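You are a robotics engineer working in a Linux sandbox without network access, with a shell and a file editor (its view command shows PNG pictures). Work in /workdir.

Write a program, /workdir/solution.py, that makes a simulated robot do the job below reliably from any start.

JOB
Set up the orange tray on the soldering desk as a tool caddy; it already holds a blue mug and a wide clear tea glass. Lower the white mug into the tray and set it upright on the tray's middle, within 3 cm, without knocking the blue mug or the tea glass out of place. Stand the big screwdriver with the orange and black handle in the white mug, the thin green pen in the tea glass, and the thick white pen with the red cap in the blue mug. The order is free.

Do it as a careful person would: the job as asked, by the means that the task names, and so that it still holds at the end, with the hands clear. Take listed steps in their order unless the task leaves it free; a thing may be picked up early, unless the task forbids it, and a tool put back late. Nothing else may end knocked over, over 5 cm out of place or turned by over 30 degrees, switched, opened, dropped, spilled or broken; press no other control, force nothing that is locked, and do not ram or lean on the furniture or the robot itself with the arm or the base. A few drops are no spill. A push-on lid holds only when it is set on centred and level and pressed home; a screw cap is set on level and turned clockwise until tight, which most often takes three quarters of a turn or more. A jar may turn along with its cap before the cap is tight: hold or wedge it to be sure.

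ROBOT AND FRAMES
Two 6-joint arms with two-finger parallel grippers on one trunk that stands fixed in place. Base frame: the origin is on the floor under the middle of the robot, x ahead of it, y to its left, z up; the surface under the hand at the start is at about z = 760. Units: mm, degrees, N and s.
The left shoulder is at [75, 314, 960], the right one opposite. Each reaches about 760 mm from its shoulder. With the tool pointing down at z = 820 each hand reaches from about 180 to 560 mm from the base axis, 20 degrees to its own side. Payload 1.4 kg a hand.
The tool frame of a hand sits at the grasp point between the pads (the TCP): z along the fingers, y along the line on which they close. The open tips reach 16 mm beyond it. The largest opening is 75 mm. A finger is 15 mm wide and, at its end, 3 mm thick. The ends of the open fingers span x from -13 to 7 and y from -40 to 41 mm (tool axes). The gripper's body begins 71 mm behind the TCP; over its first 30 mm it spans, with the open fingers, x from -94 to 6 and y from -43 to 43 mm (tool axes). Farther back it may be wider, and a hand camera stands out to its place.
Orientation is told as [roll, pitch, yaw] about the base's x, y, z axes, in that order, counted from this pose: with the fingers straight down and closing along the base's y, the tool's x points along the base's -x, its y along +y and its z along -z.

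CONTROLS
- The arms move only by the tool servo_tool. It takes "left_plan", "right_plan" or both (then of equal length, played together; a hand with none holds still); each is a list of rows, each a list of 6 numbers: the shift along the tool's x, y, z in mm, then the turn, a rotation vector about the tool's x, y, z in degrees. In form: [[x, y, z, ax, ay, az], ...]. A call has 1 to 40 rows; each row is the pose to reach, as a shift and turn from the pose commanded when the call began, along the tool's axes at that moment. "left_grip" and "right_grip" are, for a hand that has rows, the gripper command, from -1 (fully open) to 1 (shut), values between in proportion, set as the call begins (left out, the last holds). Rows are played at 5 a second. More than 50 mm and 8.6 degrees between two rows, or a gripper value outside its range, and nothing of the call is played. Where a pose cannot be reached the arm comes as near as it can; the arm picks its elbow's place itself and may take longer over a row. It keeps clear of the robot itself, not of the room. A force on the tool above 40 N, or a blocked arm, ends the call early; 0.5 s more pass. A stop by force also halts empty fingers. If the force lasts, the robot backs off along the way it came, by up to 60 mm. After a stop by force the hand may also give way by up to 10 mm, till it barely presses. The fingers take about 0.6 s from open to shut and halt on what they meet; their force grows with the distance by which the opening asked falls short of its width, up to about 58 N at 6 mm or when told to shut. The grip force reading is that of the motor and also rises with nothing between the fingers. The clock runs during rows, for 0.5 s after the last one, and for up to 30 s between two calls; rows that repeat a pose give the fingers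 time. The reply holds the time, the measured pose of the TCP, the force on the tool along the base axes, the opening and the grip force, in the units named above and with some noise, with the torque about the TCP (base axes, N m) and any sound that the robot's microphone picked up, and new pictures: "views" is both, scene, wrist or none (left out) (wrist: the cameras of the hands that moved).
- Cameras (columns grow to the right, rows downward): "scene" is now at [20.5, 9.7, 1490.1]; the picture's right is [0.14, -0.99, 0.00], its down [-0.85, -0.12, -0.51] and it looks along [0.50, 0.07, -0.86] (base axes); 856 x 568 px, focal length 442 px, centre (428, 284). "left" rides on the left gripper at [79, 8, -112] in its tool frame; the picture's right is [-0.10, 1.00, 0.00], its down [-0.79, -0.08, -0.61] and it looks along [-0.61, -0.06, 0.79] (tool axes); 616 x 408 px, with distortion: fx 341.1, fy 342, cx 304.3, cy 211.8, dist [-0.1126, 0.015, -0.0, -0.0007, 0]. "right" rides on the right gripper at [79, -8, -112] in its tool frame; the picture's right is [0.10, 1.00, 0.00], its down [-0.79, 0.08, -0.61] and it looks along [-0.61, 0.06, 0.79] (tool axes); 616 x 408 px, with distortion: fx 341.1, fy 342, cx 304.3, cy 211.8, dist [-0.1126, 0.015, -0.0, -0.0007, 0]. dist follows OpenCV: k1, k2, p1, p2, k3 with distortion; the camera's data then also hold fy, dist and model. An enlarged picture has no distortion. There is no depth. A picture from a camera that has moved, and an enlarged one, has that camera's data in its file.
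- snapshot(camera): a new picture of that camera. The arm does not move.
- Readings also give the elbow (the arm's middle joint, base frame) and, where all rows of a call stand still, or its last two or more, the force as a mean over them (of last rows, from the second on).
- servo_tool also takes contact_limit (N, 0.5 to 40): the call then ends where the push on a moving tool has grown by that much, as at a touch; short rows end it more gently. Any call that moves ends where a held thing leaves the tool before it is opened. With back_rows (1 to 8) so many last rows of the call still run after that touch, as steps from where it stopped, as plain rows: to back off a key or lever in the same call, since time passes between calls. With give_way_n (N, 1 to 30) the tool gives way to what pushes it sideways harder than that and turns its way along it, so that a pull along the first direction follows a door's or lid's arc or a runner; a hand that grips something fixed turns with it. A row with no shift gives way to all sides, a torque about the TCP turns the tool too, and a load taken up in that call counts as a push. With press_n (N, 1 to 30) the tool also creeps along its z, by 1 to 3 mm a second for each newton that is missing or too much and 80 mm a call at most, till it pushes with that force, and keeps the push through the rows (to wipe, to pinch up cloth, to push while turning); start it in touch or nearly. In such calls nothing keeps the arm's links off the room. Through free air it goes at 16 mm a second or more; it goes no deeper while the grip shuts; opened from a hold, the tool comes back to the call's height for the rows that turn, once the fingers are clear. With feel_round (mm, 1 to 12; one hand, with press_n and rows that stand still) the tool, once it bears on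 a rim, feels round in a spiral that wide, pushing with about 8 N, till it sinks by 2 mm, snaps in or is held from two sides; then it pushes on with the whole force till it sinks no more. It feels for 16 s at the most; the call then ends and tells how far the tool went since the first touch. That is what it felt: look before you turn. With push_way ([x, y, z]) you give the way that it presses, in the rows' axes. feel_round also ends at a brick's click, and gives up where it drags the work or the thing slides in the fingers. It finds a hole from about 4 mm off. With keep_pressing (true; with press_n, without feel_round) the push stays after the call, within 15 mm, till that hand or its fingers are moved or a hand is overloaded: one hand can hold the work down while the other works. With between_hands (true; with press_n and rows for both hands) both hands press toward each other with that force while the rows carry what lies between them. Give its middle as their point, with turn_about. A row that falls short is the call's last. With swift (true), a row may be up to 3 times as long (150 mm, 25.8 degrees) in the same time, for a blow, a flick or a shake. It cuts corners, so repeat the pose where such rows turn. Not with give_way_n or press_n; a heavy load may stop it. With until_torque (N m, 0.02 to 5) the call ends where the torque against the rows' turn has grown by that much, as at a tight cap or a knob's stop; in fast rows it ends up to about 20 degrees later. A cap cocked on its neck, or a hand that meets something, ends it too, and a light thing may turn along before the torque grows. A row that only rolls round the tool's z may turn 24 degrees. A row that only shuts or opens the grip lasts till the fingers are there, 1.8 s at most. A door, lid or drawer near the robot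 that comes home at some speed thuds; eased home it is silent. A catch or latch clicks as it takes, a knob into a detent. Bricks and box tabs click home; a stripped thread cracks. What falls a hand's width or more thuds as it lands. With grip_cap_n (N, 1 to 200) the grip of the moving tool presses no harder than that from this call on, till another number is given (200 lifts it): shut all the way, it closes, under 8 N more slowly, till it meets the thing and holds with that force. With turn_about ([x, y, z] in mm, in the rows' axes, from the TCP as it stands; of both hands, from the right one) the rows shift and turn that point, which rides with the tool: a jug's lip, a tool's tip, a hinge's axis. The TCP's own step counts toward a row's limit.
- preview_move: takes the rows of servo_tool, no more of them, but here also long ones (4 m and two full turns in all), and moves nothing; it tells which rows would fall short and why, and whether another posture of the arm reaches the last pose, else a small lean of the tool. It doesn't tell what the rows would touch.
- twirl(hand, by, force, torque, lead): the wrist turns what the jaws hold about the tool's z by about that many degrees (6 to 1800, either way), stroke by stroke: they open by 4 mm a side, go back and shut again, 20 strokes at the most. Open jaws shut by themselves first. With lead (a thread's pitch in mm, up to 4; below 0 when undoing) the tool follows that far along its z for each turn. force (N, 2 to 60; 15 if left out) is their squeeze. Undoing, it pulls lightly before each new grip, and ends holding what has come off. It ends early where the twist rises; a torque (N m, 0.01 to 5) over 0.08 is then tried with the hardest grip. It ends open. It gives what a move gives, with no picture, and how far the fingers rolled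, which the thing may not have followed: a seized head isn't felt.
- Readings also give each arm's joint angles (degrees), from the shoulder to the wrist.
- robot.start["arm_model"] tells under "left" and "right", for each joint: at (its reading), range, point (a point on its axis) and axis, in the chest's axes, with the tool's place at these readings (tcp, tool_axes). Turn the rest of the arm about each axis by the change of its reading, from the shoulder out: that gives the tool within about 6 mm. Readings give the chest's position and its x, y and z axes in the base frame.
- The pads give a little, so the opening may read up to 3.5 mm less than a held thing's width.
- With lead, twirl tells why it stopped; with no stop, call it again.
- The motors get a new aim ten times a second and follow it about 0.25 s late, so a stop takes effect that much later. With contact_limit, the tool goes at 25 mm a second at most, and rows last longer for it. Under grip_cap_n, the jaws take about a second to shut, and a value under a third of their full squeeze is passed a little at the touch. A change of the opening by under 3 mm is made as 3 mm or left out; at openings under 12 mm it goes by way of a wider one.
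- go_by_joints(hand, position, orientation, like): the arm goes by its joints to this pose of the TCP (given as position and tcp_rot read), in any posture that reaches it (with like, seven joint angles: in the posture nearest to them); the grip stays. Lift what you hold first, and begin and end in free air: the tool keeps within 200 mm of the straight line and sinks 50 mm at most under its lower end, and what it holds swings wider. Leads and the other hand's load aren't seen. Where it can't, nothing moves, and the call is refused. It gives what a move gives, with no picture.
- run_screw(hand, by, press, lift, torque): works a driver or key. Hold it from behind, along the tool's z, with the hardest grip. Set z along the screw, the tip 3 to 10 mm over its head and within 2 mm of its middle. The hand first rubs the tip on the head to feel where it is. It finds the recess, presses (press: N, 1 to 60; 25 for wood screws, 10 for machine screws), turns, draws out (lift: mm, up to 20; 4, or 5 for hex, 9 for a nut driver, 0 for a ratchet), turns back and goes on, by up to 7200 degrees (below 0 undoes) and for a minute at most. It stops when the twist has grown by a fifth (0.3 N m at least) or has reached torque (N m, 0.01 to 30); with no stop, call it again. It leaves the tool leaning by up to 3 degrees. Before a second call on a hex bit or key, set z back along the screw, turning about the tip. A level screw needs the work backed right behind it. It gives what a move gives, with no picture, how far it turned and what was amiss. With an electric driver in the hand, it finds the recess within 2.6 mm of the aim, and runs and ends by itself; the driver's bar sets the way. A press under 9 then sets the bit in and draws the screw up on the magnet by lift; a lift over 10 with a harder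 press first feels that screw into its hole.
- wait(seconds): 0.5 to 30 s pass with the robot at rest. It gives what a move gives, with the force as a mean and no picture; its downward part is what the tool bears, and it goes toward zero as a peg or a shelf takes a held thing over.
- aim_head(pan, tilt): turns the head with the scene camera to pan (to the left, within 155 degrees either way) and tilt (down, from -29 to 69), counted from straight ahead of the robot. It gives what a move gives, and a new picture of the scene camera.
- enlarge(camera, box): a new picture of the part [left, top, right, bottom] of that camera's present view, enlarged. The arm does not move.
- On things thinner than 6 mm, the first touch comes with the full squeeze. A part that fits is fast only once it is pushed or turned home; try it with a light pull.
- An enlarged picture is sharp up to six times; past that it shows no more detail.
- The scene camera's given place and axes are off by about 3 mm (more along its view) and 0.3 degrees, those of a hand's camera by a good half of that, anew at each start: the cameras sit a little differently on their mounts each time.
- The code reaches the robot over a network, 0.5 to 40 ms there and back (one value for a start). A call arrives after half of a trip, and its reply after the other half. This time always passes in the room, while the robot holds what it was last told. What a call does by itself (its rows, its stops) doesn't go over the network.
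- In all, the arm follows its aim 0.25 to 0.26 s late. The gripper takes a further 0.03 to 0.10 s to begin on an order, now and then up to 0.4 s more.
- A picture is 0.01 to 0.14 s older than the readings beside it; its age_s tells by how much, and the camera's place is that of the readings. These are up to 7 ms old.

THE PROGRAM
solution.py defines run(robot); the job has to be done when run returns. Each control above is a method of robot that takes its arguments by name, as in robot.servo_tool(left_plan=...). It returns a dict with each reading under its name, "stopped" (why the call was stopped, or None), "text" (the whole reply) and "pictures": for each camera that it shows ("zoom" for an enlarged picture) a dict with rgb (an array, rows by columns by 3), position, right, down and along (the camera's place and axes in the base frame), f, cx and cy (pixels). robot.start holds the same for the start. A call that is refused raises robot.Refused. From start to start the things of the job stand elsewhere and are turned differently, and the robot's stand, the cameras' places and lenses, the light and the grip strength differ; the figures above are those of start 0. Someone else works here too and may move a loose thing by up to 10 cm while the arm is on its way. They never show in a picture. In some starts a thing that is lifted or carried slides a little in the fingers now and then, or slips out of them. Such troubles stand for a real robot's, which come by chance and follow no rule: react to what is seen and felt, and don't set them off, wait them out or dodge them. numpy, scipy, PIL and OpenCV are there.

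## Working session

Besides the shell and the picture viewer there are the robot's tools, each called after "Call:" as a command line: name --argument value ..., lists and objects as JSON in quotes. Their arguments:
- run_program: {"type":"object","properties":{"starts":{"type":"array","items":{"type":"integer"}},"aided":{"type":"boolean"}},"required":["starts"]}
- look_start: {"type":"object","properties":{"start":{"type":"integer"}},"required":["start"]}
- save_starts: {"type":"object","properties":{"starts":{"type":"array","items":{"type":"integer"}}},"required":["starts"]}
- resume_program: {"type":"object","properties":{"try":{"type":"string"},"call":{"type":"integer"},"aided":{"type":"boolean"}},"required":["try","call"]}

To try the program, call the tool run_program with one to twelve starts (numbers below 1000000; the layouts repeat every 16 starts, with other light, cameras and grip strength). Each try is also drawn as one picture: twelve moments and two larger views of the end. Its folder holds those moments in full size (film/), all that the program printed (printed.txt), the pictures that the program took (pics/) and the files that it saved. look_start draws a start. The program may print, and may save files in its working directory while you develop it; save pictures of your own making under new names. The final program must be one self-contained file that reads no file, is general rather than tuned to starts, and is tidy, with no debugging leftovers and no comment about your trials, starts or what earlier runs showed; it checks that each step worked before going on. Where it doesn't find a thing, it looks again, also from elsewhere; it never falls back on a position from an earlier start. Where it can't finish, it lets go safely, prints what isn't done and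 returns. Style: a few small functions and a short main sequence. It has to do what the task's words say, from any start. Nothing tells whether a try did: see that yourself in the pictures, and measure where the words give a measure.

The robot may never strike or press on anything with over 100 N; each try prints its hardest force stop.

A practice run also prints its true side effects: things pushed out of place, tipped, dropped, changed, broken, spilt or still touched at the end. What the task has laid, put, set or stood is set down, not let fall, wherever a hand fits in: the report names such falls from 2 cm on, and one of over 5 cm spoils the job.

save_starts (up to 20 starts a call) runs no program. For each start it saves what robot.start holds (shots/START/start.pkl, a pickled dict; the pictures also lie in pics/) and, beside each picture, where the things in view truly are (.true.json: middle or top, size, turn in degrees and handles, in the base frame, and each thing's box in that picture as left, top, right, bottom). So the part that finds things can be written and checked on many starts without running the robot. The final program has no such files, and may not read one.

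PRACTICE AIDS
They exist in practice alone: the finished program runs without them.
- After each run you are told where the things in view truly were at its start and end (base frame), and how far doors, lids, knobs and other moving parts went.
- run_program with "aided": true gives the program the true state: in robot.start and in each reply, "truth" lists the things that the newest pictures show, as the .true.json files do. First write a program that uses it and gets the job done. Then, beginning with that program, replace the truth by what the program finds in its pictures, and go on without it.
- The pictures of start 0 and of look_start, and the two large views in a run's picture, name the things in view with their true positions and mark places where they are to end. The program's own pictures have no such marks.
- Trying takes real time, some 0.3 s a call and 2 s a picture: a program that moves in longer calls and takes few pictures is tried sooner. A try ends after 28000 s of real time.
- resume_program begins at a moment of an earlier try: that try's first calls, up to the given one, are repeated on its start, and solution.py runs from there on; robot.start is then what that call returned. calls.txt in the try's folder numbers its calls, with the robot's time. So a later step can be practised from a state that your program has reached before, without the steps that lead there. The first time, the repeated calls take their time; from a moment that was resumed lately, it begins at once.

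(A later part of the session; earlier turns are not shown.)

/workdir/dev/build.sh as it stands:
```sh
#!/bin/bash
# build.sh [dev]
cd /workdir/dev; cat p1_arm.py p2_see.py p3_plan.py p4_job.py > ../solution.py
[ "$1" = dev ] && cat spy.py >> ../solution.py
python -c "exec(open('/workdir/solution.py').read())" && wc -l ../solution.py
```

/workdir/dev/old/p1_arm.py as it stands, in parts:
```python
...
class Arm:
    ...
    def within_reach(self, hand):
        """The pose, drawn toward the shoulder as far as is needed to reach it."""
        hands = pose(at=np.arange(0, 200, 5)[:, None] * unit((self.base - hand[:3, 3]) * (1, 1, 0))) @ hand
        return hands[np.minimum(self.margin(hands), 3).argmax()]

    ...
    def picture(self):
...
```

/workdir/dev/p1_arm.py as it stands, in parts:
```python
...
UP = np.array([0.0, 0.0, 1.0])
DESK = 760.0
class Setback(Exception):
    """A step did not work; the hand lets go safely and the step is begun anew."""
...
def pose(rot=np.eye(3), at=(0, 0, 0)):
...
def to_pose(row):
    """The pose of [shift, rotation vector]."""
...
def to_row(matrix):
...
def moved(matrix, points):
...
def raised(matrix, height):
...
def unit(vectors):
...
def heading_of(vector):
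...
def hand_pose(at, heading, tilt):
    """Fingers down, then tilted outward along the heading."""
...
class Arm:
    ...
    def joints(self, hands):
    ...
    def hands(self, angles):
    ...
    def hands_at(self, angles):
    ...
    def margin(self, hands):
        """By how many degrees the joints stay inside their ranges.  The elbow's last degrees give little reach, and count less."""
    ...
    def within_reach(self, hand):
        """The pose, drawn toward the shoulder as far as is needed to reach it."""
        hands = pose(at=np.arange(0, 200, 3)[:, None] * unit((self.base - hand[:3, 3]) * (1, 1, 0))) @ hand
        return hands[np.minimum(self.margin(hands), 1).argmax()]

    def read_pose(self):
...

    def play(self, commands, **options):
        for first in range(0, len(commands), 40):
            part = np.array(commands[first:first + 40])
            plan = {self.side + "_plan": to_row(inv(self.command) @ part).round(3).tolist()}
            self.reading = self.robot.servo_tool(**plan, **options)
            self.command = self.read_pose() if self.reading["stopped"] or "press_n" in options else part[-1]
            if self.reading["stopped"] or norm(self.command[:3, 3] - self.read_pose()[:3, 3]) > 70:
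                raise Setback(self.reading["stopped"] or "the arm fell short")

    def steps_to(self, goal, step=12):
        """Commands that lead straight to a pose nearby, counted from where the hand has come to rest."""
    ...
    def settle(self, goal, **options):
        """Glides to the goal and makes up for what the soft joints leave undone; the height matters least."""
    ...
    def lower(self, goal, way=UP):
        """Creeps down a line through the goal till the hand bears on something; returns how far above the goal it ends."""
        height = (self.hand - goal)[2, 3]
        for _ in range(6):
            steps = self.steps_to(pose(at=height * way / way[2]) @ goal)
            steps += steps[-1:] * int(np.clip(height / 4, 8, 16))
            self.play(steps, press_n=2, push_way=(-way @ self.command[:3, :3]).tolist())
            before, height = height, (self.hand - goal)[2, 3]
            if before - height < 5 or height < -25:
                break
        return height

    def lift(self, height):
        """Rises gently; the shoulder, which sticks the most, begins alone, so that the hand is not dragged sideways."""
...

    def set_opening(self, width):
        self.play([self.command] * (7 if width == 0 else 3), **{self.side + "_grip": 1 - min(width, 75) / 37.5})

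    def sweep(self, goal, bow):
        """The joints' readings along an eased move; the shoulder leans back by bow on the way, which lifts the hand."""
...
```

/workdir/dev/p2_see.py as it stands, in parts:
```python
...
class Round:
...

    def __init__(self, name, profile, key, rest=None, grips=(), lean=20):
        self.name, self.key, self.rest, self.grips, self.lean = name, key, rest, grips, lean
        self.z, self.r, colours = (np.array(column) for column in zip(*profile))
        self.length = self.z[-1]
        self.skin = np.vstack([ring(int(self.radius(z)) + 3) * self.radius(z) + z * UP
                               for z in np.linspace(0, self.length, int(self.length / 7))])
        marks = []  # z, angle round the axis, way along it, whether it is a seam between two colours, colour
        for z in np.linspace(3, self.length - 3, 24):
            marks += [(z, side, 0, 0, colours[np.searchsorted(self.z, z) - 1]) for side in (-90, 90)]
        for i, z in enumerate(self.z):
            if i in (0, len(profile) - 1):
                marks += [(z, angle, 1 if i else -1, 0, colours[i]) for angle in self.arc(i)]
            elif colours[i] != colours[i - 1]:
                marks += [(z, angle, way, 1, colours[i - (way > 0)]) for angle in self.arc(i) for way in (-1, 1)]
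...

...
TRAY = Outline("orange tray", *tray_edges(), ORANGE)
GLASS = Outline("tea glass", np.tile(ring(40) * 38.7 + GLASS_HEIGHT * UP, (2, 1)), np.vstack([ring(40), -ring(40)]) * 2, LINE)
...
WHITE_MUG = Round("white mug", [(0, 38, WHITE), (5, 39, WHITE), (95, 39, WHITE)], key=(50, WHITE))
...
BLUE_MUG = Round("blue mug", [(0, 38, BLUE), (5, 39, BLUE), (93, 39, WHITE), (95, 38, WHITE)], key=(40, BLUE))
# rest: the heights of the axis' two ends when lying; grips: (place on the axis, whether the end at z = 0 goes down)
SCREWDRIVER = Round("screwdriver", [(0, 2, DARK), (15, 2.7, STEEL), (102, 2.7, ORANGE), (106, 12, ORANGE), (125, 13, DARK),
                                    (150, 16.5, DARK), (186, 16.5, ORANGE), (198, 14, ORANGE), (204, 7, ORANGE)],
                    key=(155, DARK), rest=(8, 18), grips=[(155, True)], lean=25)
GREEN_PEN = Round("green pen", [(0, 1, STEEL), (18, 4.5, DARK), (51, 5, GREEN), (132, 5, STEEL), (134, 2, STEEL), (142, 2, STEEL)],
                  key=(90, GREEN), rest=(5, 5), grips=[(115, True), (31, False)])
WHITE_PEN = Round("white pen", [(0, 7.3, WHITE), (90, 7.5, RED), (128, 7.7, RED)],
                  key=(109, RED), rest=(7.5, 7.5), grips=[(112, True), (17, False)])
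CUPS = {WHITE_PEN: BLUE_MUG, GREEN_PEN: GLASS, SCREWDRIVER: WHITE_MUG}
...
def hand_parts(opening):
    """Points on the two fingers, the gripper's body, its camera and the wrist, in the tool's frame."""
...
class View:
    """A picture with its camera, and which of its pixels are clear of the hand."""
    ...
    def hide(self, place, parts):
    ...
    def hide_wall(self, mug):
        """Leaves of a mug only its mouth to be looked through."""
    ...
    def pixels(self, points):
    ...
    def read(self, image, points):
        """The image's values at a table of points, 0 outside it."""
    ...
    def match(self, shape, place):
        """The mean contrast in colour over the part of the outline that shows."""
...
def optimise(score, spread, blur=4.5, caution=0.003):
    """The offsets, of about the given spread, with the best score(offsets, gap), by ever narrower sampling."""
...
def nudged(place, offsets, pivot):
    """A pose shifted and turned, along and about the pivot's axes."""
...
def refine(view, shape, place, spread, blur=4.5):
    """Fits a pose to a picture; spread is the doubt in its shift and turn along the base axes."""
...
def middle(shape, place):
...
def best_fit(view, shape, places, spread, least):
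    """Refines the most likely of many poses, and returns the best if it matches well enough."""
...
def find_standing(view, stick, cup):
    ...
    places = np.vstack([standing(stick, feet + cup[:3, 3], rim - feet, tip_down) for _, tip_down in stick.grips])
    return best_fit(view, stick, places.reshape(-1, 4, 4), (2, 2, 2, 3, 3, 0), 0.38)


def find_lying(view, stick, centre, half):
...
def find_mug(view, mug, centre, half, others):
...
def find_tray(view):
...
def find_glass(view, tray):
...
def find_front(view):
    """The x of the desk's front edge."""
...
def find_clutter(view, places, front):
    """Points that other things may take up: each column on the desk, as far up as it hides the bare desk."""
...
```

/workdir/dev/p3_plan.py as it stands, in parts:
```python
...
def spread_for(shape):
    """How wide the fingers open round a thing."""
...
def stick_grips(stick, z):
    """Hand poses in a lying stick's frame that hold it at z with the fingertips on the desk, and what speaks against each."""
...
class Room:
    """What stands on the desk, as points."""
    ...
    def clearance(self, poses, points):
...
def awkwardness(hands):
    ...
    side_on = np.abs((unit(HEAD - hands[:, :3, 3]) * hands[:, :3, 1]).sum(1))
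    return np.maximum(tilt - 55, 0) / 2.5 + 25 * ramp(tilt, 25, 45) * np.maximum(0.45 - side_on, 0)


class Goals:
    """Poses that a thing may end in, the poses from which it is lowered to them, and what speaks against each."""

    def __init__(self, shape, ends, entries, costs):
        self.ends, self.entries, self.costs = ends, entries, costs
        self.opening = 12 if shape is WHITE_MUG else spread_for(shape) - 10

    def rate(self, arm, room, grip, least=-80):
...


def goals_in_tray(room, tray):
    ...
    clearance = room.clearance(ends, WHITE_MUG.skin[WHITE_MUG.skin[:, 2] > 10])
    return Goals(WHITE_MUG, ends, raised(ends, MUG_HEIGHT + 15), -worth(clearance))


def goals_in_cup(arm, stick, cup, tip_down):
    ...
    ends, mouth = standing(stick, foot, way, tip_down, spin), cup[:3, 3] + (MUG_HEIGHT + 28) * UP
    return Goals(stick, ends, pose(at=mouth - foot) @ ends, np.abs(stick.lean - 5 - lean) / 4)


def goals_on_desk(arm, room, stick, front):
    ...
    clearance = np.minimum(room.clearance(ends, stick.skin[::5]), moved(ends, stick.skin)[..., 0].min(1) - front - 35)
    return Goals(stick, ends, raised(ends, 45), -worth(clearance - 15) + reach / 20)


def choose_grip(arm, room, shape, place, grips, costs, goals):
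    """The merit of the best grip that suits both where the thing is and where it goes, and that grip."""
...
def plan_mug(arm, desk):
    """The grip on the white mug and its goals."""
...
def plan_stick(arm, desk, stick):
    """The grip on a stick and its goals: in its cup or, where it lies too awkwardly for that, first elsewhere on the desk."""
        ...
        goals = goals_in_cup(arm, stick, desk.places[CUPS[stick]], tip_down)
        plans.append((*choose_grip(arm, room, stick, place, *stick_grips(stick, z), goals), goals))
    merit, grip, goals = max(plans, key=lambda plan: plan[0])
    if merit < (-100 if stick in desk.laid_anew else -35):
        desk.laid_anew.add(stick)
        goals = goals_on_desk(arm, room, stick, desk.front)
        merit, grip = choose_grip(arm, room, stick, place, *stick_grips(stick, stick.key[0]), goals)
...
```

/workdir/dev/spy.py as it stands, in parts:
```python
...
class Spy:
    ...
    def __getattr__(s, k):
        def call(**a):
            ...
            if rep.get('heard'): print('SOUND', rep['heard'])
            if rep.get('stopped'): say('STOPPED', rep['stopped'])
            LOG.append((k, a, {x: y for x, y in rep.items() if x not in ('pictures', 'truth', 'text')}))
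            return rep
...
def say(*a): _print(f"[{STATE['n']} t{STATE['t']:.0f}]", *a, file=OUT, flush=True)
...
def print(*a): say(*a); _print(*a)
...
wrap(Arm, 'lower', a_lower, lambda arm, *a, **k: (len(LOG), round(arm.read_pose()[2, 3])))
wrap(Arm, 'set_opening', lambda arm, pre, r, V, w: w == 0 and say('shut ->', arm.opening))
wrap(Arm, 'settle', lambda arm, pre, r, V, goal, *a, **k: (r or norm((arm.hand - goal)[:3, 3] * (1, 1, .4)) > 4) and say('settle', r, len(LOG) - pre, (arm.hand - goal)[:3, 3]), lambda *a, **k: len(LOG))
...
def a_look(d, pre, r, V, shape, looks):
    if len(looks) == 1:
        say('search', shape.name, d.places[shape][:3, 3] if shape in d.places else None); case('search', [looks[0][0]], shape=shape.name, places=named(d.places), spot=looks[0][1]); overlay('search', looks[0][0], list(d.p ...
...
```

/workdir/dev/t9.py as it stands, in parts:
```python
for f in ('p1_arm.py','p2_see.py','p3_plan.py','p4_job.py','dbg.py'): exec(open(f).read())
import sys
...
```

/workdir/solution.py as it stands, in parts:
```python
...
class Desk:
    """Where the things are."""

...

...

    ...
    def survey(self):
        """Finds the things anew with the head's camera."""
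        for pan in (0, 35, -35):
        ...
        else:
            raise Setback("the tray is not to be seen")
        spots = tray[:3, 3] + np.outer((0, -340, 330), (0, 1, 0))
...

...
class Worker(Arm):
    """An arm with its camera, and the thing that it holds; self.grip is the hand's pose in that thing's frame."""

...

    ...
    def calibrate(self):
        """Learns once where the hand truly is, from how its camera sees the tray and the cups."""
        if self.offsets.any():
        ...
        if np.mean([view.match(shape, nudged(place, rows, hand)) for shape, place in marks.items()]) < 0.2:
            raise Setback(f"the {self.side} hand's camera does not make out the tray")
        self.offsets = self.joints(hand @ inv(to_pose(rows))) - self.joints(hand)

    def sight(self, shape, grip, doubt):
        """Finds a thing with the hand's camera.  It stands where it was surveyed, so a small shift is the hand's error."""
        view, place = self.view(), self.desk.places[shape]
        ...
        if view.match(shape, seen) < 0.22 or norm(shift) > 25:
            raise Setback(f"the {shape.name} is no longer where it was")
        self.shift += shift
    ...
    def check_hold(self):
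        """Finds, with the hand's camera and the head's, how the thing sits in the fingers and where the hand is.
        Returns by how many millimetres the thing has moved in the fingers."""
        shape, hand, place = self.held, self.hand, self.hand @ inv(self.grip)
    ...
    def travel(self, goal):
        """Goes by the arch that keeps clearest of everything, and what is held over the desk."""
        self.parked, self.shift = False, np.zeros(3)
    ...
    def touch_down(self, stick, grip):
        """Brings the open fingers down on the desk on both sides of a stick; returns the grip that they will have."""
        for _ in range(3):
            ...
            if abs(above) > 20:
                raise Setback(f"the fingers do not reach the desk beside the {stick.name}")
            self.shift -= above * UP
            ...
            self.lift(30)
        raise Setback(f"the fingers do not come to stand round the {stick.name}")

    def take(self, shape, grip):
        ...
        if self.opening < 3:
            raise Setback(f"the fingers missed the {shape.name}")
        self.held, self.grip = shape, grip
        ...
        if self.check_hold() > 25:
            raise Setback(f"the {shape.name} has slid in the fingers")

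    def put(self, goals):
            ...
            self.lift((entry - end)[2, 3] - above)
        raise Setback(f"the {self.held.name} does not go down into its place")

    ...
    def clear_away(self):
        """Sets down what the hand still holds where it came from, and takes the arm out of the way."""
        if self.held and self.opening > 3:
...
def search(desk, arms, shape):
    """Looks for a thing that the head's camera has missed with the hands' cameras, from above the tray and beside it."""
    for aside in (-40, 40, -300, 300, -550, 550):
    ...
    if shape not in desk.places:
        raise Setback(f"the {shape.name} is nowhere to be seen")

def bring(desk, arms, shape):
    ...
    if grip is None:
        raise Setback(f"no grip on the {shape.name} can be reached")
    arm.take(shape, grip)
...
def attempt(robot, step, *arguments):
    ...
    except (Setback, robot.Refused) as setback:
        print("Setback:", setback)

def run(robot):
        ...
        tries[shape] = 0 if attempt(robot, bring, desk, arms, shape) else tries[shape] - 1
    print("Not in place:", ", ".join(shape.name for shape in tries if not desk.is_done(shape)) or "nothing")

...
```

```bash
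cd /workdir/dev; mkdir -p old2; cp p?_*.py spy.py old2/; python - <<'E'
import re
def sub(f, a, b):
    s=open(f).read(); assert s.count(a)==1,(f,a,s.count(a)); open(f,'w').write(s.replace(a,b))
f='p1_arm.py'
sub(f,'''            self.command = self.read_pose() if self.reading["stopped"] or "press_n" in options else part[-1]
            if self.reading["stopped"] or norm(self.command[:3, 3] - self.read_pose()[:3, 3]) > 70:
                raise Setback(self.reading["stopped"] or "the arm fell short")
''','''            self.command = pose(part[-1, :3, :3], self.read_pose()[:3, 3]) if "press_n" in options else part[-1]
            if self.reading["stopped"] or norm(self.lag()[:3]) > 70:
                self.command = self.read_pose()
                raise Setback(self.reading["stopped"] or "the arm fell short")
''')
sub(f,'''    def play(self, commands, **options):
''','''    def lag(self):
        return to_row(inv(self.command) @ self.read_pose())

    def play(self, commands, **options):
''')
sub(f,'''np.minimum(self.margin(hands), 1).argmax()''','''np.minimum(self.margin(hands), 3).argmax()''')
sub(f,'''            steps = self.steps_to(pose(at=height * way / way[2]) @ goal)
''','''            steps = self.steps_to(pose(self.hand[:3, :3], goal[:3, 3] + height * way / way[2]))
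''')
sub(f,'''    def set_opening(self, width):
        self.play([self.command] * (7 if width == 0 else 3), **{self.side + "_grip": 1 - min(width, 75) / 37.5})
''','''    def set_opening(self, width, rise=0):
        self.play([raised(self.command, rise)] * (7 if width == 0 else 3), **{self.side + "_grip": 1 - min(width, 75) / 37.5})
''')
f='p2_see.py'
sub(f,'''    def __init__(self, name, profile, key, rest=None, grips=(), lean=20):
        self.name, self.key, self.rest, self.grips, self.lean = name, key, rest, grips, lean
''','''    def __init__(self, name, profile, key, rest=None, grips=(), lean=20, least=None):
        self.name, self.key, self.rest, self.grips, self.lean, self.least = name, key, rest, grips, lean, least
''')
sub(f,'''# rest: the heights of the axis' two ends when lying; grips: (place on the axis, whether the end at z = 0 goes down)
''','''# key: a place on the axis and its colour; rest: the heights of the axis' two ends when lying;
# grips: (place on the axis, whether the end at z = 0 goes down); least: the score that shows it to stand in its cup
''')
sub(f,'''grips=[(155, True)], lean=25)''','''grips=[(155, True)], lean=25, least=0.41)''')
sub(f,'''grips=[(115, True), (31, False)])''','''grips=[(115, True), (31, False)], least=0.58)''')
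sub(f,'''grips=[(112, True), (17, False)])''','''grips=[(112, True), (17, False)], least=0.31)''')
sub(f,'''    return best_fit(view, stick, places.reshape(-1, 4, 4), (2, 2, 2, 3, 3, 0), 0.38)
''','''    place = best_fit(view, stick, places.reshape(-1, 4, 4), (2, 2, 2, 3, 3, 0), 0.1)
    return place if place is not None and view.score(stick, place[None])[0] > stick.least else None
''')
f='p3_plan.py'
sub(f,'''np.maximum(tilt - 55, 0) / 2.5 +''','''np.maximum(tilt - 55, 0) / 2.5 + np.maximum(tilt - 70, 0) +''')
sub(f,'''    return Goals(stick, ends, pose(at=mouth - foot) @ ends, np.abs(stick.lean - 5 - lean) / 4)''',
'''    return Goals(stick, ends, pose(at=mouth - foot) @ ends, np.abs(stick.lean - 5 - lean) / 4)''')
sub(f,'''        desk.laid_anew.add(stick)
''','')
E
cat > p4_job.py <<'E'


# ---------------------------------------------------------------- the job

def is_upright(place):
    return abs(place[2, 2]) > 0.5


class Desk:
    """Where the things are."""

    def __init__(self, robot):
        self.robot, self.scene, self.front = robot, None, 0
        self.places, self.clutter, self.stowed, self.laid_anew = {}, np.zeros((0, 3)), {}, set()

    def room(self, without):
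        return Room(self.clutter, {shape: place for shape, place in self.places.items() if shape is not without})

    def zoom(self, centre, half):
        u, v = self.scene.pixels(np.array([centre]))[0]
        size = half * self.scene.picture["f"] / norm(centre - self.scene.eye)
        rows, columns = self.scene.clear.shape
        box = np.clip([u - 1.5 * size, v - size, u + 1.5 * size, v + size], 0, (columns, rows) * 2)
        return View(self.robot.enlarge(camera="scene", box=box.astype(int).tolist())["pictures"]["zoom"])

    def locate(self, shape, view, centre):
        """The poses in which a picture may show a thing: round a point, or in its cup."""
        cups = {cup: self.places[cup] for cup in CUPS.values() if cup in self.places and cup is not shape}
        if shape is GLASS:
            return [find_glass(view, self.places[TRAY])]
        if shape not in CUPS:
            return [find_mug(view, shape, centre, (170, 210), cups.values())]
        for mug in cups.keys() - {GLASS}:
            view.hide_wall(cups[mug])
        near_cup = CUPS[shape] in cups and norm(cups[CUPS[shape]][:3, 3] - centre) < 200
        return [find_lying(view, shape, centre, (210, 230)), find_standing(view, shape, cups[CUPS[shape]]) if near_cup else None]

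    def look_for(self, shape, looks):
        """Notes where the pictures show a thing best.  Less shows of a stick that stands, so that gets a head start."""
        fits = [(view.score(shape, place[None])[0] + 0.1 * is_upright(place), place)
                for view, centre in looks for place in self.locate(shape, view, centre) if place is not None]
        if fits:
            self.places[shape] = max(fits, key=lambda fit: fit[0])[1]
        self.stowed = {stick: self.places[stick] for stick in CUPS if self.is_done(stick)}

    def survey(self):
        """Finds the things anew with the head's camera."""
        for pan in (0, 35, -35):
            self.scene = View(self.robot.aim_head(pan=pan, tilt=55)["pictures"]["scene"])
            if (tray := find_tray(self.scene)) is not None:
                break
        else:
            self.places = {}
            raise Setback("the tray is not to be seen")
        spots = tray[:3, 3] + np.outer((0, -340, 330), (0, 1, 0))
        looks = [(self.zoom(spot + 25 * UP, half), spot) for spot, half in zip(spots, (190, 215, 215))]
        self.places = {TRAY: refine(looks[0][0], TRAY, tray, (3, 3, 0, 0, 0, 1)), **self.stowed}
        for shape in (GLASS, BLUE_MUG, WHITE_MUG, *CUPS):
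            self.look_for(shape, looks[:1] if shape is GLASS else looks)
        self.front = find_front(self.scene)
        self.clutter = find_clutter(self.scene, self.places, self.front)

    def has_moved(self, shape, view):
        """Whether a picture shows a thing clearly better at some way from its place."""
        place = self.places[shape]
        fits = np.array([refine(view, shape, place, (doubt, doubt, 0, 0, 0, 0), 1.5 * doubt ** 0.5) for doubt in (3, 40)])
        near, far = view.score(shape, fits)
        return far > near + 0.25 and norm((fits[1] - place)[:3, 3]) > 12 and view.match(shape, fits[1]) > 0.4

    def is_done(self, shape):
        if shape not in self.places:
            return False
        if shape is WHITE_MUG:
            return norm((self.places[shape] - self.places[TRAY])[:2, 3]) < 21
        return is_upright(self.places[shape])

    def is_due(self, shape):
        """The screwdriver waits for its mug, and the mug is not moved with the screwdriver in it."""
        if shape in (SCREWDRIVER, WHITE_MUG) and self.is_done(SCREWDRIVER):
            return False
        return not self.is_done(shape) and (shape is not SCREWDRIVER or self.is_done(WHITE_MUG))


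class Worker(Arm):
    """An arm with its camera, and the thing that it holds; self.grip is the hand's pose in that thing's frame."""

    def __init__(self, robot, side, desk):
        super().__init__(robot, side)
        self.desk, self.held, self.grip, self.parked = desk, None, None, False

    def points(self):
        """Points on the hand and on what it holds, in the tool's frame."""
        load = [moved(inv(self.grip), self.held.skin[::3])] if self.held else []
        return np.vstack([*hand_parts(self.opening), *load])

    def rise_to(self, height):
        """Lifts the lowest point of the hand and its load to a height over the desk."""
        missing = DESK + height - moved(self.hand, self.points())[:, 2].min()
        if missing > 5:
            self.lift(missing)

    def travel(self, goal):
        """Goes by the arch that keeps clearest of everything, and what is held over the desk."""
        self.parked, self.shift = False, np.zeros(3)
        if norm(self.lag()[:3]) > 12 or norm(self.lag()[3:]) > 2:
            self.command = self.read_pose()
        room, points = self.desk.room(self.held), self.points()

        def cost(angles):
            path = self.hands_at(angles)
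            sagged = raised(path, -12)
            clear = np.min([room.clearance(sagged, points), moved(sagged, points)[..., 2].min(1) - DESK, 30 * self.margin(path)], axis=0)
            over_edge = np.maximum(self.desk.front + 40 - path[:, 0, 3], 0) * bool(self.held)
            return ((30 - clear) ** 2).sum() + over_edge.sum() + path[:, 2, 3].max()

        self.play(self.hands(min((self.sweep(goal, bow) for bow in range(0, 36, 4)), key=cost)))

    def view(self):
        self.play([self.command], views="wrist")
        view = View(self.reading["pictures"][self.side])
        view.camera = self.hand @ inv(self.read_pose()) @ view.camera
        return view.hide(self.hand, hand_parts(self.opening)[:3])

    def look_at(self, spot, tilt):
        outward = unit((spot - self.base) * (1, 1, 0))
        self.travel(self.within_reach(hand_pose(spot - 130 * outward + 270 * UP, heading_of(outward), tilt)))
        return self.view()

    def calibrate(self):
        """Learns once where the hand truly is, from how its camera sees the tray and the cups."""
        if self.offsets.any():
            return
        marks = {shape: place for shape, place in self.desk.places.items() if shape in (TRAY, GLASS, BLUE_MUG)}
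        view, hand = self.look_at(marks[TRAY][:3, 3], 22), self.hand
        rows = optimise(lambda rows, gap: sum(view.score(shape, nudged(place, rows, hand), gap) for shape, place in marks.items()),
                        (8, 8, 8, 2.5, 2.5, 2.5), blur=14)
        if np.mean([view.match(shape, nudged(place, rows, hand)) for shape, place in marks.items()]) < 0.2:
            raise Setback(f"the {self.side} hand's camera does not make out the tray")
        self.offsets = self.joints(hand @ inv(to_pose(rows))) - self.joints(hand)

    def sight(self, shape, grip, doubt):
        """Finds a thing with the hand's camera.  It stands where it was surveyed, so a small shift is the hand's error."""
        view, place = self.view(), self.desk.places[shape]
        seen = refine(view, shape, place, (doubt, doubt, doubt, 0, 0, doubt / 2 * (shape in CUPS)), blur=2 * doubt)
        expected, found = ((each @ grip)[:3, 3] - view.eye for each in (place, seen))
        shift = expected - found * expected[2] / found[2]
        if view.match(shape, seen) < 0.22 or norm(shift) > 25:
            raise Setback(f"the {shape.name} is no longer where it was")
        self.shift += shift
        self.desk.places[shape] = pose(at=expected - found) @ seen

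    def check_hold(self, target=None):
        """Finds, with the hand's camera and the head's, how the thing sits in the fingers and where the hand is.
        Returns by how many millimetres the thing has moved in the fingers."""
        shape, hand, place = self.held, self.hand, self.hand @ inv(self.grip)
        wrist, scene = self.view(), self.desk.zoom(middle(shape, place), 130).hide(hand, hand_parts(self.opening))
        if target and self.desk.has_moved(target, scene):
            raise Setback(f"the {target.name} is no longer where it was")

        def score(rows, gap):
            places = nudged(place, rows[:, :6], hand)
            return wrist.score(shape, places, gap) + scene.score(shape, pose(at=rows[:, 6:]) @ places, 1.5 * gap)

        fits = np.array([optimise(score, (slid, 1, slid / 2, 1.5, 1.5 * slid, 1.5, 5, 5, 4), 7, 0.012) for slid in (2.5, 10)])
        rows = fits[(score(fits, 2.0) - (0, 0.15)).argmax()]
        seen = nudged(place, rows[:6], hand)
        self.grip, self.shift = inv(seen) @ hand, self.shift + rows[6:]
        return norm(moved(seen, shape.skin) - moved(place, shape.skin), axis=1).max()

    def touch_down(self, stick, grip):
        """Brings the open fingers down on the desk on both sides of a stick; returns the grip that they will have."""
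        for _ in range(3):
            above = self.lower(self.desk.places[stick] @ grip)
            if abs(above) > 20:
                raise Setback(f"the fingers do not reach the desk beside the {stick.name}")
            self.shift -= above * UP
            self.sight(stick, grip, 3)
            _, aside, along = (inv(self.desk.places[stick]) @ self.hand - grip)[:3, 3]
            if abs(aside) < 7 and abs(along) < 6:
                return pose(at=along * UP) @ grip
            self.lift(30)
        raise Setback(f"the fingers do not come to stand round the {stick.name}")

    def take(self, shape, grip):
        is_mug, places = shape is WHITE_MUG, self.desk.places
        self.set_opening(spread_for(shape))
        over = pose((places[shape] @ grip)[:3, :3], middle(shape, places[shape])) @ pose(at=(15, 0, -155 if is_mug else -105))
        self.travel(self.within_reach(over))
        self.sight(shape, grip, 7)
        self.settle(self.within_reach(raised(places[shape] @ grip, 80 if is_mug else 45)))
        self.sight(shape, grip, 3)
        if is_mug:
            self.settle(raised(places[shape] @ grip, 62))
            self.settle(places[shape] @ grip, contact_limit=9)
        else:
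            grip = self.touch_down(shape, grip)
        self.set_opening(0)
        if self.opening < 3:
            raise Setback(f"the fingers missed the {shape.name}")
        self.held, self.grip = shape, grip
        self.lift(115 if is_mug else 55)
        if self.check_hold() > 25:
            raise Setback(f"the {shape.name} has slid in the fingers")

    def put(self, goals):
        room = self.desk.room(self.held)
        for _ in range(4):
            merits = goals.rate(self, room, self.grip)
            if merits.max() == -np.inf:
                break
            entry, end = goals.entries[merits.argmax()], goals.ends[merits.argmax()]
            self.travel(raised(entry, 25) @ self.grip)
            if self.check_hold(goals.target) > 15:
                continue
            self.settle(entry @ self.grip)
            above = self.lower(end @ self.grip, unit((entry - end)[:3, 3]))
            if above < 22:
                self.desk.places[self.held] = end
                return self.let_go()
            self.lift((entry - end)[2, 3] - above)
        raise Setback(f"the {self.held.name} does not go down into its place")

    def let_go(self):
        self.held = None
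        self.set_opening(self.opening + 14, rise=8)
        self.lift(90)

    def clear_away(self):
        """Sets down what the hand still holds where it came from, and takes the arm out of the way."""
        if self.held and self.opening > 3:
            self.rise_to(120)
            self.travel(raised(self.desk.places[self.held], 60) @ self.grip)
            self.lower(self.desk.places[self.held] @ self.grip)
            self.let_go()
        if not self.parked:
            self.held = None
            self.rise_to(170)
            self.travel(hand_pose((200, 560 * self.sign, 960), 50 * self.sign, 0))
            self.parked = True


def search(desk, arms, shape):
    """Looks for a thing that the head's camera has missed with the hands' cameras, from above the tray and beside it."""
    for aside in (-40, 40, -300, 300, -550, 550):
        if shape not in desk.places and TRAY in desk.places:
            spot = desk.places[TRAY][:3, 3] + (0, aside, 0)
            arm = arms[aside < 0]
            arm.calibrate()
            arm.set_opening(75)
            desk.look_for(shape, [(arm.look_at(spot, 14), spot)])
            arm.clear_away()
    if shape not in desk.places:
        raise Setback(f"the {shape.name} is nowhere to be seen")


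def bring(desk, arms, shape):
    """Takes a thing to its place, or first to where it can be gripped for that."""
    for each in (shape, CUPS.get(shape, shape)):
        search(desk, arms, each)
    if desk.is_done(shape):
        return
    arm = min(arms, key=lambda arm: norm(arm.base - middle(shape, desk.places[shape])))
    arm.calibrate()
    grip, goals = plan_stick(arm, desk, shape) if shape in CUPS else plan_mug(arm, desk)
    if grip is None:
        raise Setback(f"no grip on the {shape.name} can be reached")
    arm.take(shape, grip)
    arm.put(goals)
    if goals.target is None:
        desk.laid_anew.add(shape)


def attempt(robot, step, *arguments):
    """Runs a step; returns whether it went through."""
    try:
        step(*arguments)
    except (Setback, robot.Refused) as setback:
        print("Setback:", setback)
        return False
    return True


def take_stock(robot, desk, arms):
    for step in (*(arm.clear_away for arm in arms), desk.survey):
        any(attempt(robot, step) for _ in range(3))


def run(robot):
    desk, things = Desk(robot), (WHITE_MUG, *CUPS)
    arms = [Worker(robot, side, desk) for side in ("left", "right")]
    take_stock(robot, desk, arms)
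    for shape in 2 * things:
        for _ in range(3):
            if desk.is_due(shape):
                attempt(robot, bring, desk, arms, shape)
                take_stock(robot, desk, arms)
    print("Not in place:", ", ".join(shape.name for shape in things if not desk.is_done(shape)) or "nothing")
E
python - <<'E'
def sub(f, a, b):
    s=open(f).read(); assert s.count(a)==1,(f,a,s.count(a)); open(f,'w').write(s.replace(a,b))
f='p3_plan.py'
sub(f,'''    """Poses that a thing may end in, the poses from which it is lowered to them, and what speaks against each."""

    def __init__(self, shape, ends, entries, costs):
        self.ends, self.entries, self.costs = ends, entries, costs
''','''    """Poses that a thing may end in within a target, the poses from which it is lowered to them, and what speaks against each."""

    def __init__(self, shape, target, ends, entries, costs):
        self.target, self.ends, self.entries, self.costs = target, ends, entries, costs
''')
sub(f,'Goals(WHITE_MUG, ends','Goals(WHITE_MUG, TRAY, ends')
sub(f,'Goals(stick, ends, pose','Goals(stick, CUPS[stick], ends, pose')
sub(f,'Goals(stick, ends, raised','Goals(stick, None, ends, raised')
sub(f,'''        plans.append((*choose_grip(arm, room, stick, place, *stick_grips(stick, z), goals), goals))
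''','''        grips, costs = stick_grips(stick, z)
        plans.append((*choose_grip(arm, room, stick, place, grips, costs + (0 if tip_down else 4), goals), goals))
''')
E
cd /workdir/dev; (OPENBLAS_NUM_THREADS=1 python t9.py 0 1 2 3 4 5 6 7 > /tmp/a.txt 2>&1 &  OPENBLAS_NUM_THREADS=1 python t9.py 8 9 10 11 12 13 14 15 > /tmp/b.txt 2>&1; wait); cat /tmp/a.txt /tmp/b.txt
```

```text
0 | mug z60 pick c30 j26 t25 put[-9] c21 j20 t25 v0.60 l0 | whi z114 pick c29 j27 t12 put[-15] c20 j20 t68 v0.29 l10 | gre z118 pick c30 j10 t12 put[-6] c24 j20 t63 v0.62 l15 | scr z156 pick c30 j10 t16 put[-27] c30 j9 t16 v0.59 l87 | scr z156 pick c30 j20 t10 put[-2] c30 j22 t59 v0.44 l20 2
1 | mug z58 pick c30 j41 t33 put[-7] c27 j19 t33 v0.40 l0 | whi z115 pick c30 j7 t18 put[-11] c17 j22 t62 v0.46 l10 | gre z116 pick c30 j13 t6 put[-9] c23 j23 t69 v0.67 l15 | scr z155 pick c30 j9 t12 put[-5] c30 j26 t65 v0.52 l25 1
2 | mug z58 pick c30 j40 t33 put[-7] c27 j26 t33 v0.48 l0 | whi z116 pick c30 j24 t18 put[-15] c21 j17 t70 v0.39 l5 | gre z26 pick c30 j34 t24 put[-30] c13 j4 t56 v0.66 l10 | scr z155 pick c30 j13 t15 put[-29] c30 j20 t15 v0.54 l87 | scr z155 pick c30 j25 t3 put[-7] c30 j21 t69 v0.46 l15 2
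3 | mug z58 pick c30 j31 t33 put[-7] c27 j23 t33 v0.44 l0 | whi z117 pick c13 j12 t24 put[-10] c21 j18 t63 v0.47 l5 | gre z122 pick c29 j34 t30 put[-1] c30 j26 t50 v0.49 l10 | scr z156 pick c30 j11 t10 put[-2] c30 j21 t60 v0.48 l20 1
4 | mug z58 pick c30 j33 t33 put[-7] c27 j29 t33 v0.41 l0 | whi z113 pick c17 j9 t6 put[-17] c16 j26 t69 v0.30 l15 | gre z24 pick c29 j28 t30 put[-2] c27 j30 t50 v0.57 l10 | scr z155 pick c30 j12 t15 put[-0] c30 j25 t55 v0.47 l20 1
5 | mug z60 pick c30 j31 t25 put[-5] c30 j21 t25 v0.44 l0 | whi z116 pick c30 j23 t18 put[-8] c16 j25 t57 v0.45 l15 | gre z24 pick c29 j20 t30 put[-2] c27 j34 t50 v0.49 l10 | scr z155 pick c30 j9 t16 put[-5] c30 j32 t65 v0.49 l25 1
6 | mug z60 pick c30 j28 t25 put[-9] c21 j20 t25 v0.60 l0 | whi z12 pick c29 j35 t24 put[-12] c21 j19 t63 v0.38 l5 | gre z120 pick c25 j14 t24 put[-2] c25 j28 t51 v0.47 l15 | scr z157 pick c30 j8 t15 put[-2] c30 j22 t59 v0.45 l20 1
7 | mug z58 pick c30 j33 t33 put[-7] c27 j29 t33 v0.41 l0 | whi z117 pick c29 j26 t30 put[-8] c22 j20 t56 v0.40 l5 | gre z24 pick c29 j21 t30 put[-2] c27 j30 t50 v0.57 l10 | scr z157 pick c30 j8 t18 put[-1] c30 j26 t58 v0.48 l20 1
8 | mug z60 pick c30 j23 t15 put[-5] c30 j27 t15 v0.45 l0 | whi z117 pick c29 j23 t30 put[-9] c20 j19 t58 v0.48 l5 | gre z24 pick c29 j34 t30 put[-2] c27 j31 t50 v0.54 l10 | scr z161 pick c30 j2 t31 put[-1] c30 j25 t53 v0.51 l15 1
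9 | mug z58 pick c30 j36 t33 put[-7] c27 j29 t33 v0.41 l0 | whi z117 pick c20 j33 t30 put[-8] c22 j20 t56 v0.40 l5 | gre z24 pick c29 j32 t30 put[-2] c27 j30 t50 v0.57 l10 | scr z155 pick c30 j9 t9 put[-1] c30 j23 t58 v0.56 l20 1
10 | mug z58 pick c30 j40 t33 put[-7] c27 j19 t33 v0.40 l0 | whi z116 pick c29 j14 t20 put[-9] c21 j23 t62 v0.42 l10 | gre z117 pick c30 j9 t10 put[-8] c24 j35 t69 v0.57 l15 | scr z153 pick c30 j7 t22 put[-18] c29 j32 t77 v0.47 l25 1
11 | mug z57 pick c30 j40 t40 put[-7] c26 j20 t40 v0.47 l0 | whi z116 pick c30 j22 t18 put[-16] c21 j16 t70 v0.41 l5 | gre z26 pick c30 j12 t24 put[-3] c26 j23 t56 v0.49 l10 | scr z157 pick c7 j8 t18 put[-6] c30 j22 t67 v0.45 l15 1
12 | mug z60 pick c30 j21 t25 put[-9] c21 j20 t25 v0.60 l0 | whi z14 pick c29 j21 t18 put[-15] c22 j21 t67 v0.29 l5 | gre z122 pick c9 j24 t30 put[-8] c23 j7 t45 v0.63 l15 | scr z155 pick c30 j7 t16 put[-7] c27 j24 t65 v0.46 l25 1
13 | mug z68 pick c30 j33 t25 put[-5] c30 j23 t25 v0.56 l0 | whi z117 pick c29 j32 t30 put[-8] c18 j21 t51 v0.44 l10 | gre z122 pick c15 j28 t30 put[-1] c30 j34 t50 v0.55 l10 | scr z155 pick c30 j24 t15 put[0] c30 j27 t53 v0.52 l20 1
14 | mug z66 pick c30 j37 t33 put[-13] c16 j19 t33 v0.56 l0 | whi z115 pick c30 j13 t14 put[-11] c17 j28 t63 v0.42 l15 | gre z122 pick c30 j15 t30 put[-4] c23 j9 t45 v0.63 l15 | scr z156 pick c30 j6 t27 put[-1] c30 j26 t53 v0.66 l15 1
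15 | mug z66 pick c30 j42 t33 put[-13] c16 j19 t33 v0.56 l0 | whi z117 pick c29 j29 t30 put[-5] c24 j25 t55 v0.45 l5 | gre z24 pick c29 j26 t30 put[-2] c27 j34 t50 v0.49 l10 | scr z158 pick c30 j8 t19 put[0] c30 j28 t53 v0.46 l20 1
```

```bash
cd /workdir/dev; python - <<'E'
def sub(f, a, b):
    s=open(f).read(); assert s.count(a)==1,(f,a,s.count(a)); open(f,'w').write(s.replace(a,b))
f='p4_job.py'
sub(f,'''        self.desk, self.held, self.grip, self.parked = desk, None, None, False
''','''        self.desk, self.held, self.grip, self.origin, self.parked = desk, None, None, None, False
''')
sub(f,'''        self.held, self.grip = shape, grip
''','''        self.held, self.grip, self.origin = shape, grip, places[shape]
''')
sub(f,'''            self.travel(raised(self.desk.places[self.held], 60) @ self.grip)
            self.lower(self.desk.places[self.held] @ self.grip)
''','''            self.travel(raised(self.origin, 60) @ self.grip)
            self.lower(self.origin @ self.grip)
''')
f='spy.py'
sub(f,"lambda arm, pre, r, V, w: w == 0","lambda arm, pre, r, V, w, **k: w == 0")
sub(f,"    if len(looks) == 1:","    if len(looks) == 1 and 'dist' in looks[0][0].picture:")
sub(f,"            if rep.get('stopped')","            for x in rep:\n                if 'out of reach' in x: say('SHORT', rep[x][:110])\n            if rep.get('stopped')")
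E
./build.sh dev; cd ..; rm -f trace.txt
```

```text
1036 ../solution.py
```

Call:
run_program --starts '[2,5,7,8]' --aided true

```text
start 2: the program ran to its end; ended at 450 s after 196 calls; force stops 0; side effects: none; picture: runs/017_start2/film.png
truly, at the start (base frame, mm): mug middle [462.0, 391.0, 807.0], turned 0.0 degrees; dispatch tray top [545.0, 101.0, 763.0], turned -90.0 degrees; pen middle [471.0, -142.0, 765.0], turned -127.0 degrees; tea glass middle [554.0, 2.0, 809.0], turned -90.0 degrees; cross screwdriver middle [624.0, -290.0, 775.0], turned -14.0 degrees; flux pen middle [469.0, -288.0, 767.0], turned -85.0 degrees; mug middle [563.0, 198.0, 810.0], turned 0.0 degrees; cracked ballast board middle [500.0, -450.0, 772.0], turned -90.0 degrees; rechargeable cell middle [680.0, -390.0, 785.0], turned -90.0 degrees; new lamp module middle [500.0, -600.0, 790.0], turned -90.0 degrees; desk spares drawer middle [538.0, -500.0, 659.0], slid to 0.0 (shut 0.0, open 312.0); flat rechargeable cell middle [690.0, -430.0, 785.0], turned -90.0 degrees; white projector lens shutter middle [792.0, -346.0, 815.0], slid to 0.0 (shut 0.0, open 66.0); brass wool pot middle [695.0, 450.0, 769.0], turned -90.0 degrees; black meter probe middle [785.0, -450.0, 767.0], turned 0.0 degrees; dispatch tray middle [545.0, 101.0, 790.0], turned -90.0 degrees
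truly, at the end (base frame, mm): mug middle [551.0, 90.0, 810.0], turned -37.0 degrees; pen middle [554.0, 15.0, 831.0], turned 88.0 degrees; tea glass middle [554.0, 2.0, 809.0], turned -90.0 degrees; cross screwdriver middle [570.0, 117.0, 859.0], turned -153.0 degrees; flux pen middle [555.0, 207.0, 834.0], turned -72.0 degrees; mug middle [563.0, 198.0, 810.0], turned 0.0 degrees; new lamp module middle [500.0, -600.0, 790.0], turned -90.0 degrees; cracked ballast board middle [500.0, -450.0, 772.0], turned -90.0 degrees
truly, parts that move: desk spares drawer slides from 0 (shut) to 312 (open) mm: 0 at the start, 0 to 0 on the way, 0 at the end; white projector lens shutter slides from 0 (shut) to 66 (open) mm: 0 at the start, 0 to 0 on the way, 0 at the end; air conditioner remote battery lid turns from 0 (shut) to 105 (open) degrees: -0 at the start, -0 to -0 on the way, -0 at the end; solder spool reel turns from 0 (shut) to 360 (open) degrees: 0 at the start, 0 to 0 on the way, 0 at the end; air conditioner remote down button slides from 0 (shut) to 3 (open) mm: -0 at the start, -0 to -0 on the way, -0 at the end; air conditioner remote up button slides from 0 (shut) to 3 (open) mm: -0 at the start, -0 to -0 on the way, -0 at the end; air conditioner remote power button slides from 0 (shut) to 3 (open) mm: -0 at the start, -0 to -0 on the way, -0 at the end; multimeter range dial turns from 0 (shut) to 120 (open) degrees: 0 at the start, 0 to 0 on the way, 0 at the end
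Setback: stopped in row 7 (right hand): the held thing left the tool; the commanded pose is now the measured one
Setback: stopped in row 8 (right hand): the held thing left the tool; the commanded pose is now the measured one
Not in place: nothing

start 5: the program ran to its end; ended at 318 s after 139 calls; force stops 0; side effects: none; picture: runs/017_start5/film.png
truly, at the start (base frame, mm): mug middle [518.0, 399.0, 807.0], turned 0.0 degrees; dispatch tray top [495.0, 1.0, 763.0], turned -90.0 degrees; pen middle [456.0, -286.0, 765.0], turned -84.0 degrees; tea glass middle [504.0, -98.0, 809.0], turned -90.0 degrees; cross screwdriver middle [575.0, -326.0, 775.0], turned 116.0 degrees; flux pen middle [383.0, -338.0, 767.0], turned 114.0 degrees; mug middle [513.0, 98.0, 810.0], turned 0.0 degrees; cracked ballast board middle [450.0, -550.0, 772.0], turned -90.0 degrees; rechargeable cell middle [630.0, -490.0, 785.0], turned -90.0 degrees; dispatch tray middle [495.0, 1.0, 790.0], turned -90.0 degrees; flat rechargeable cell middle [640.0, -530.0, 785.0], turned -90.0 degrees; soldering iron power switch middle [650.0, 660.0, 788.0], turned to -7.0 degrees (shut -7.0, open 7.0); iron cord switch middle [650.0, 660.0, 772.0], turned -90.0 degrees; brass wool pot middle [645.0, 350.0, 769.0], turned -90.0 degrees; desk spares drawer middle [488.0, -600.0, 659.0], slid to 0.0 (shut 0.0, open 312.0); air conditioner remote battery lid middle [666.0, 0.0, 793.0], turned to -0.0 degrees (shut 0.0, open 105.0)
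truly, at the end (base frame, mm): mug middle [502.0, -3.0, 810.0], turned -24.0 degrees; pen middle [511.0, -87.0, 831.0], turned 66.0 degrees; tea glass middle [504.0, -98.0, 809.0], turned -90.0 degrees; cross screwdriver middle [502.0, 25.0, 863.0], turned -126.0 degrees; flux pen middle [507.0, 110.0, 832.0], turned 39.0 degrees; mug middle [513.0, 98.0, 810.0], turned 0.0 degrees; cracked ballast board middle [450.0, -550.0, 772.0], turned -90.0 degrees; new lamp module middle [450.0, -700.0, 790.0], turned -90.0 degrees; desk spares drawer middle [488.0, -600.0, 659.0], slid to 0.0 (shut 0.0, open 312.0)
truly, parts that move: soldering iron power switch turns from -7 (shut) to 7 (open) degrees: -7 at the start, -7 to -7 on the way, -7 at the end; desk spares drawer slides from 0 (shut) to 312 (open) mm: 0 at the start, 0 to 0 on the way, 0 at the end; air conditioner remote battery lid turns from 0 (shut) to 105 (open) degrees: -0 at the start, -0 to -0 on the way, -0 at the end; white projector lamp cover turns from 0 (shut) to 105 (open) degrees: -0 at the start, -0 to -0 on the way, -0 at the end; white projector focus dial turns from 0 (shut) to 120 (open) degrees: 0 at the start, 0 to 0 on the way, 0 at the end; solder spool reel turns from 0 (shut) to 360 (open) degrees: 0 at the start, 0 to 0 on the way, 0 at the end; air conditioner remote down button slides from 0 (shut) to 3 (open) mm: -0 at the start, -0 to -0 on the way, -0 at the end; shutter key fob down button slides from 0 (shut) to 3 (open) mm: -0 at the start, -0 to -0 on the way, -0 at the end
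Setback: the white mug is no longer where it was
Not in place: nothing

start 7: the program ran to its end; ended at 303 s after 129 calls; force stops 0; side effects: none; picture: runs/017_start7/film.png
truly, at the start (base frame, mm): mug middle [532.0, 292.0, 807.0], turned 0.0 degrees; dispatch tray top [495.0, 51.0, 763.0], turned -90.0 degrees; pen middle [504.0, -177.0, 765.0], turned -88.0 degrees; tea glass middle [504.0, -48.0, 809.0], turned -90.0 degrees; cross screwdriver middle [588.0, -230.0, 775.0], turned 108.0 degrees; flux pen middle [450.0, -259.0, 767.0], turned -91.0 degrees; mug middle [513.0, 148.0, 810.0], turned 0.0 degrees; cracked ballast board middle [450.0, -500.0, 772.0], turned -90.0 degrees; solder spool reel middle [645.0, 275.0, 800.0], turned to 0.0 degrees (shut 0.0, open 360.0); solder spool middle [645.0, 285.0, 790.0], turned -90.0 degrees; dispatch tray middle [495.0, 51.0, 790.0], turned -90.0 degrees; brass wool pot middle [645.0, 400.0, 769.0], turned -90.0 degrees; desk spares drawer middle [488.0, -550.0, 659.0], slid to 0.0 (shut 0.0, open 312.0); white projector lens shutter middle [742.0, -396.0, 815.0], slid to 0.0 (shut 0.0, open 66.0); air conditioner remote battery lid middle [666.0, 50.0, 793.0], turned to -0.0 degrees (shut 0.0, open 105.0); pry stick middle [744.0, 196.0, 763.0], turned -75.0 degrees
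truly, at the end (base frame, mm): mug middle [499.0, 38.0, 810.0], turned -32.0 degrees; pen middle [503.0, -35.0, 832.0], turned 81.0 degrees; tea glass middle [504.0, -48.0, 809.0], turned -90.0 degrees; cross screwdriver middle [502.0, 73.0, 864.0], turned -124.0 degrees; flux pen middle [512.0, 157.0, 833.0], turned 44.0 degrees; mug middle [513.0, 148.0, 810.0], turned 0.0 degrees; new lamp module middle [450.0, -650.0, 790.0], turned -90.0 degrees; cracked ballast board middle [450.0, -500.0, 772.0], turned -90.0 degrees; desk spares drawer middle [488.0, -550.0, 659.0], slid to 0.0 (shut 0.0, open 312.0)
truly, parts that move: solder spool reel turns from 0 (shut) to 360 (open) degrees: 0 at the start, 0 to 0 on the way, 0 at the end; desk spares drawer slides from 0 (shut) to 312 (open) mm: 0 at the start, 0 to 0 on the way, 0 at the end; white projector lens shutter slides from 0 (shut) to 66 (open) mm: 0 at the start, 0 to 0 on the way, 0 at the end; air conditioner remote battery lid turns from 0 (shut) to 105 (open) degrees: -0 at the start, -0 to -0 on the way, -0 at the end; white projector focus dial turns from 0 (shut) to 120 (open) degrees: 0 at the start, 0 to 0 on the way, 0 at the end; multimeter range dial turns from 0 (shut) to 120 (open) degrees: 0 at the start, 0 to 0 on the way, 0 at the end; white projector lamp cover turns from 0 (shut) to 105 (open) degrees: -0 at the start, -0 to -0 on the way, -0 at the end; air conditioner remote down button slides from 0 (shut) to 3 (open) mm: -0 at the start, -0 to -0 on the way, -0 at the end
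Not in place: nothing

start 8: the program ran to its end; ended at 503 s after 208 calls; force stops 0; side effects: none; picture: runs/017_start8/film.png
truly, at the start (base frame, mm): mug middle [489.0, 471.0, 807.0], turned 0.0 degrees; dispatch tray top [445.0, 101.0, 763.0], turned -90.0 degrees; pen middle [417.0, -220.0, 765.0], turned -99.0 degrees; tea glass middle [454.0, 2.0, 809.0], turned -90.0 degrees; cross screwdriver middle [538.0, -188.0, 775.0], turned 60.0 degrees; flux pen middle [350.0, -197.0, 767.0], turned -109.0 degrees; mug middle [463.0, 198.0, 810.0], turned 0.0 degrees; cracked ballast board middle [400.0, -450.0, 772.0], turned -90.0 degrees; solder spool reel middle [595.0, 325.0, 800.0], turned to 0.0 degrees (shut 0.0, open 360.0); dispatch tray middle [445.0, 101.0, 790.0], turned -90.0 degrees; solder spool middle [595.0, 335.0, 790.0], turned -90.0 degrees; brass wool pot middle [595.0, 450.0, 769.0], turned -90.0 degrees; desk spares drawer middle [438.0, -500.0, 659.0], slid to 0.0 (shut 0.0, open 312.0); white projector lens shutter middle [692.0, -346.0, 815.0], slid to 0.0 (shut 0.0, open 66.0); air conditioner remote battery lid middle [616.0, 100.0, 793.0], turned to -0.0 degrees (shut 0.0, open 105.0); new lamp module middle [400.0, -600.0, 790.0], turned -90.0 degrees
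truly, at the end (base frame, mm): mug middle [445.0, 115.0, 810.0], turned 60.0 degrees; dispatch tray top [445.0, 101.0, 763.0], turned -90.0 degrees; pen middle [464.0, 9.0, 832.0], turned -120.0 degrees; tea glass middle [454.0, 2.0, 809.0], turned -90.0 degrees; cross screwdriver middle [468.0, 99.0, 864.0], turned 175.0 degrees; flux pen middle [453.0, 207.0, 834.0], turned -40.0 degrees; mug middle [463.0, 199.0, 810.0], turned 0.0 degrees; new lamp module middle [400.0, -600.0, 790.0], turned -90.0 degrees; cracked ballast board middle [400.0, -450.0, 772.0], turned -90.0 degrees; desk spares drawer middle [438.0, -500.0, 659.0], slid to 0.0 (shut 0.0, open 312.0); flat rechargeable cell middle [590.0, -430.0, 785.0], turned -90.0 degrees; rechargeable cell middle [580.0, -390.0, 785.0], turned -90.0 degrees
truly, parts that move: solder spool reel turns from 0 (shut) to 360 (open) degrees: 0 at the start, 0 to 0 on the way, 0 at the end; desk spares drawer slides from 0 (shut) to 312 (open) mm: 0 at the start, 0 to 0 on the way, 0 at the end; white projector lens shutter slides from 0 (shut) to 66 (open) mm: 0 at the start, 0 to 0 on the way, 0 at the end; air conditioner remote battery lid turns from 0 (shut) to 105 (open) degrees: -0 at the start, -0 to -0 on the way, -0 at the end; multimeter range dial turns from 0 (shut) to 120 (open) degrees: 0 at the start, 0 to 0 on the way, 0 at the end; white projector focus dial turns from 0 (shut) to 120 (open) degrees: 0 at the start, 0 to 0 on the way, 0 at the end; white projector lamp cover turns from 0 (shut) to 105 (open) degrees: -0 at the start, -0 to -0 on the way, -0 at the end; air conditioner remote down button slides from 0 (shut) to 3 (open) mm: -0 at the start, -0 to -0 on the way, -0 at the end
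Setback: the screwdriver is no longer where it was
Setback: the screwdriver is no longer where it was
Setback: the screwdriver is no longer where it was
Setback: the screwdriver is no longer where it was
Setback: the screwdriver is no longer where it was
Not in place: nothing
```

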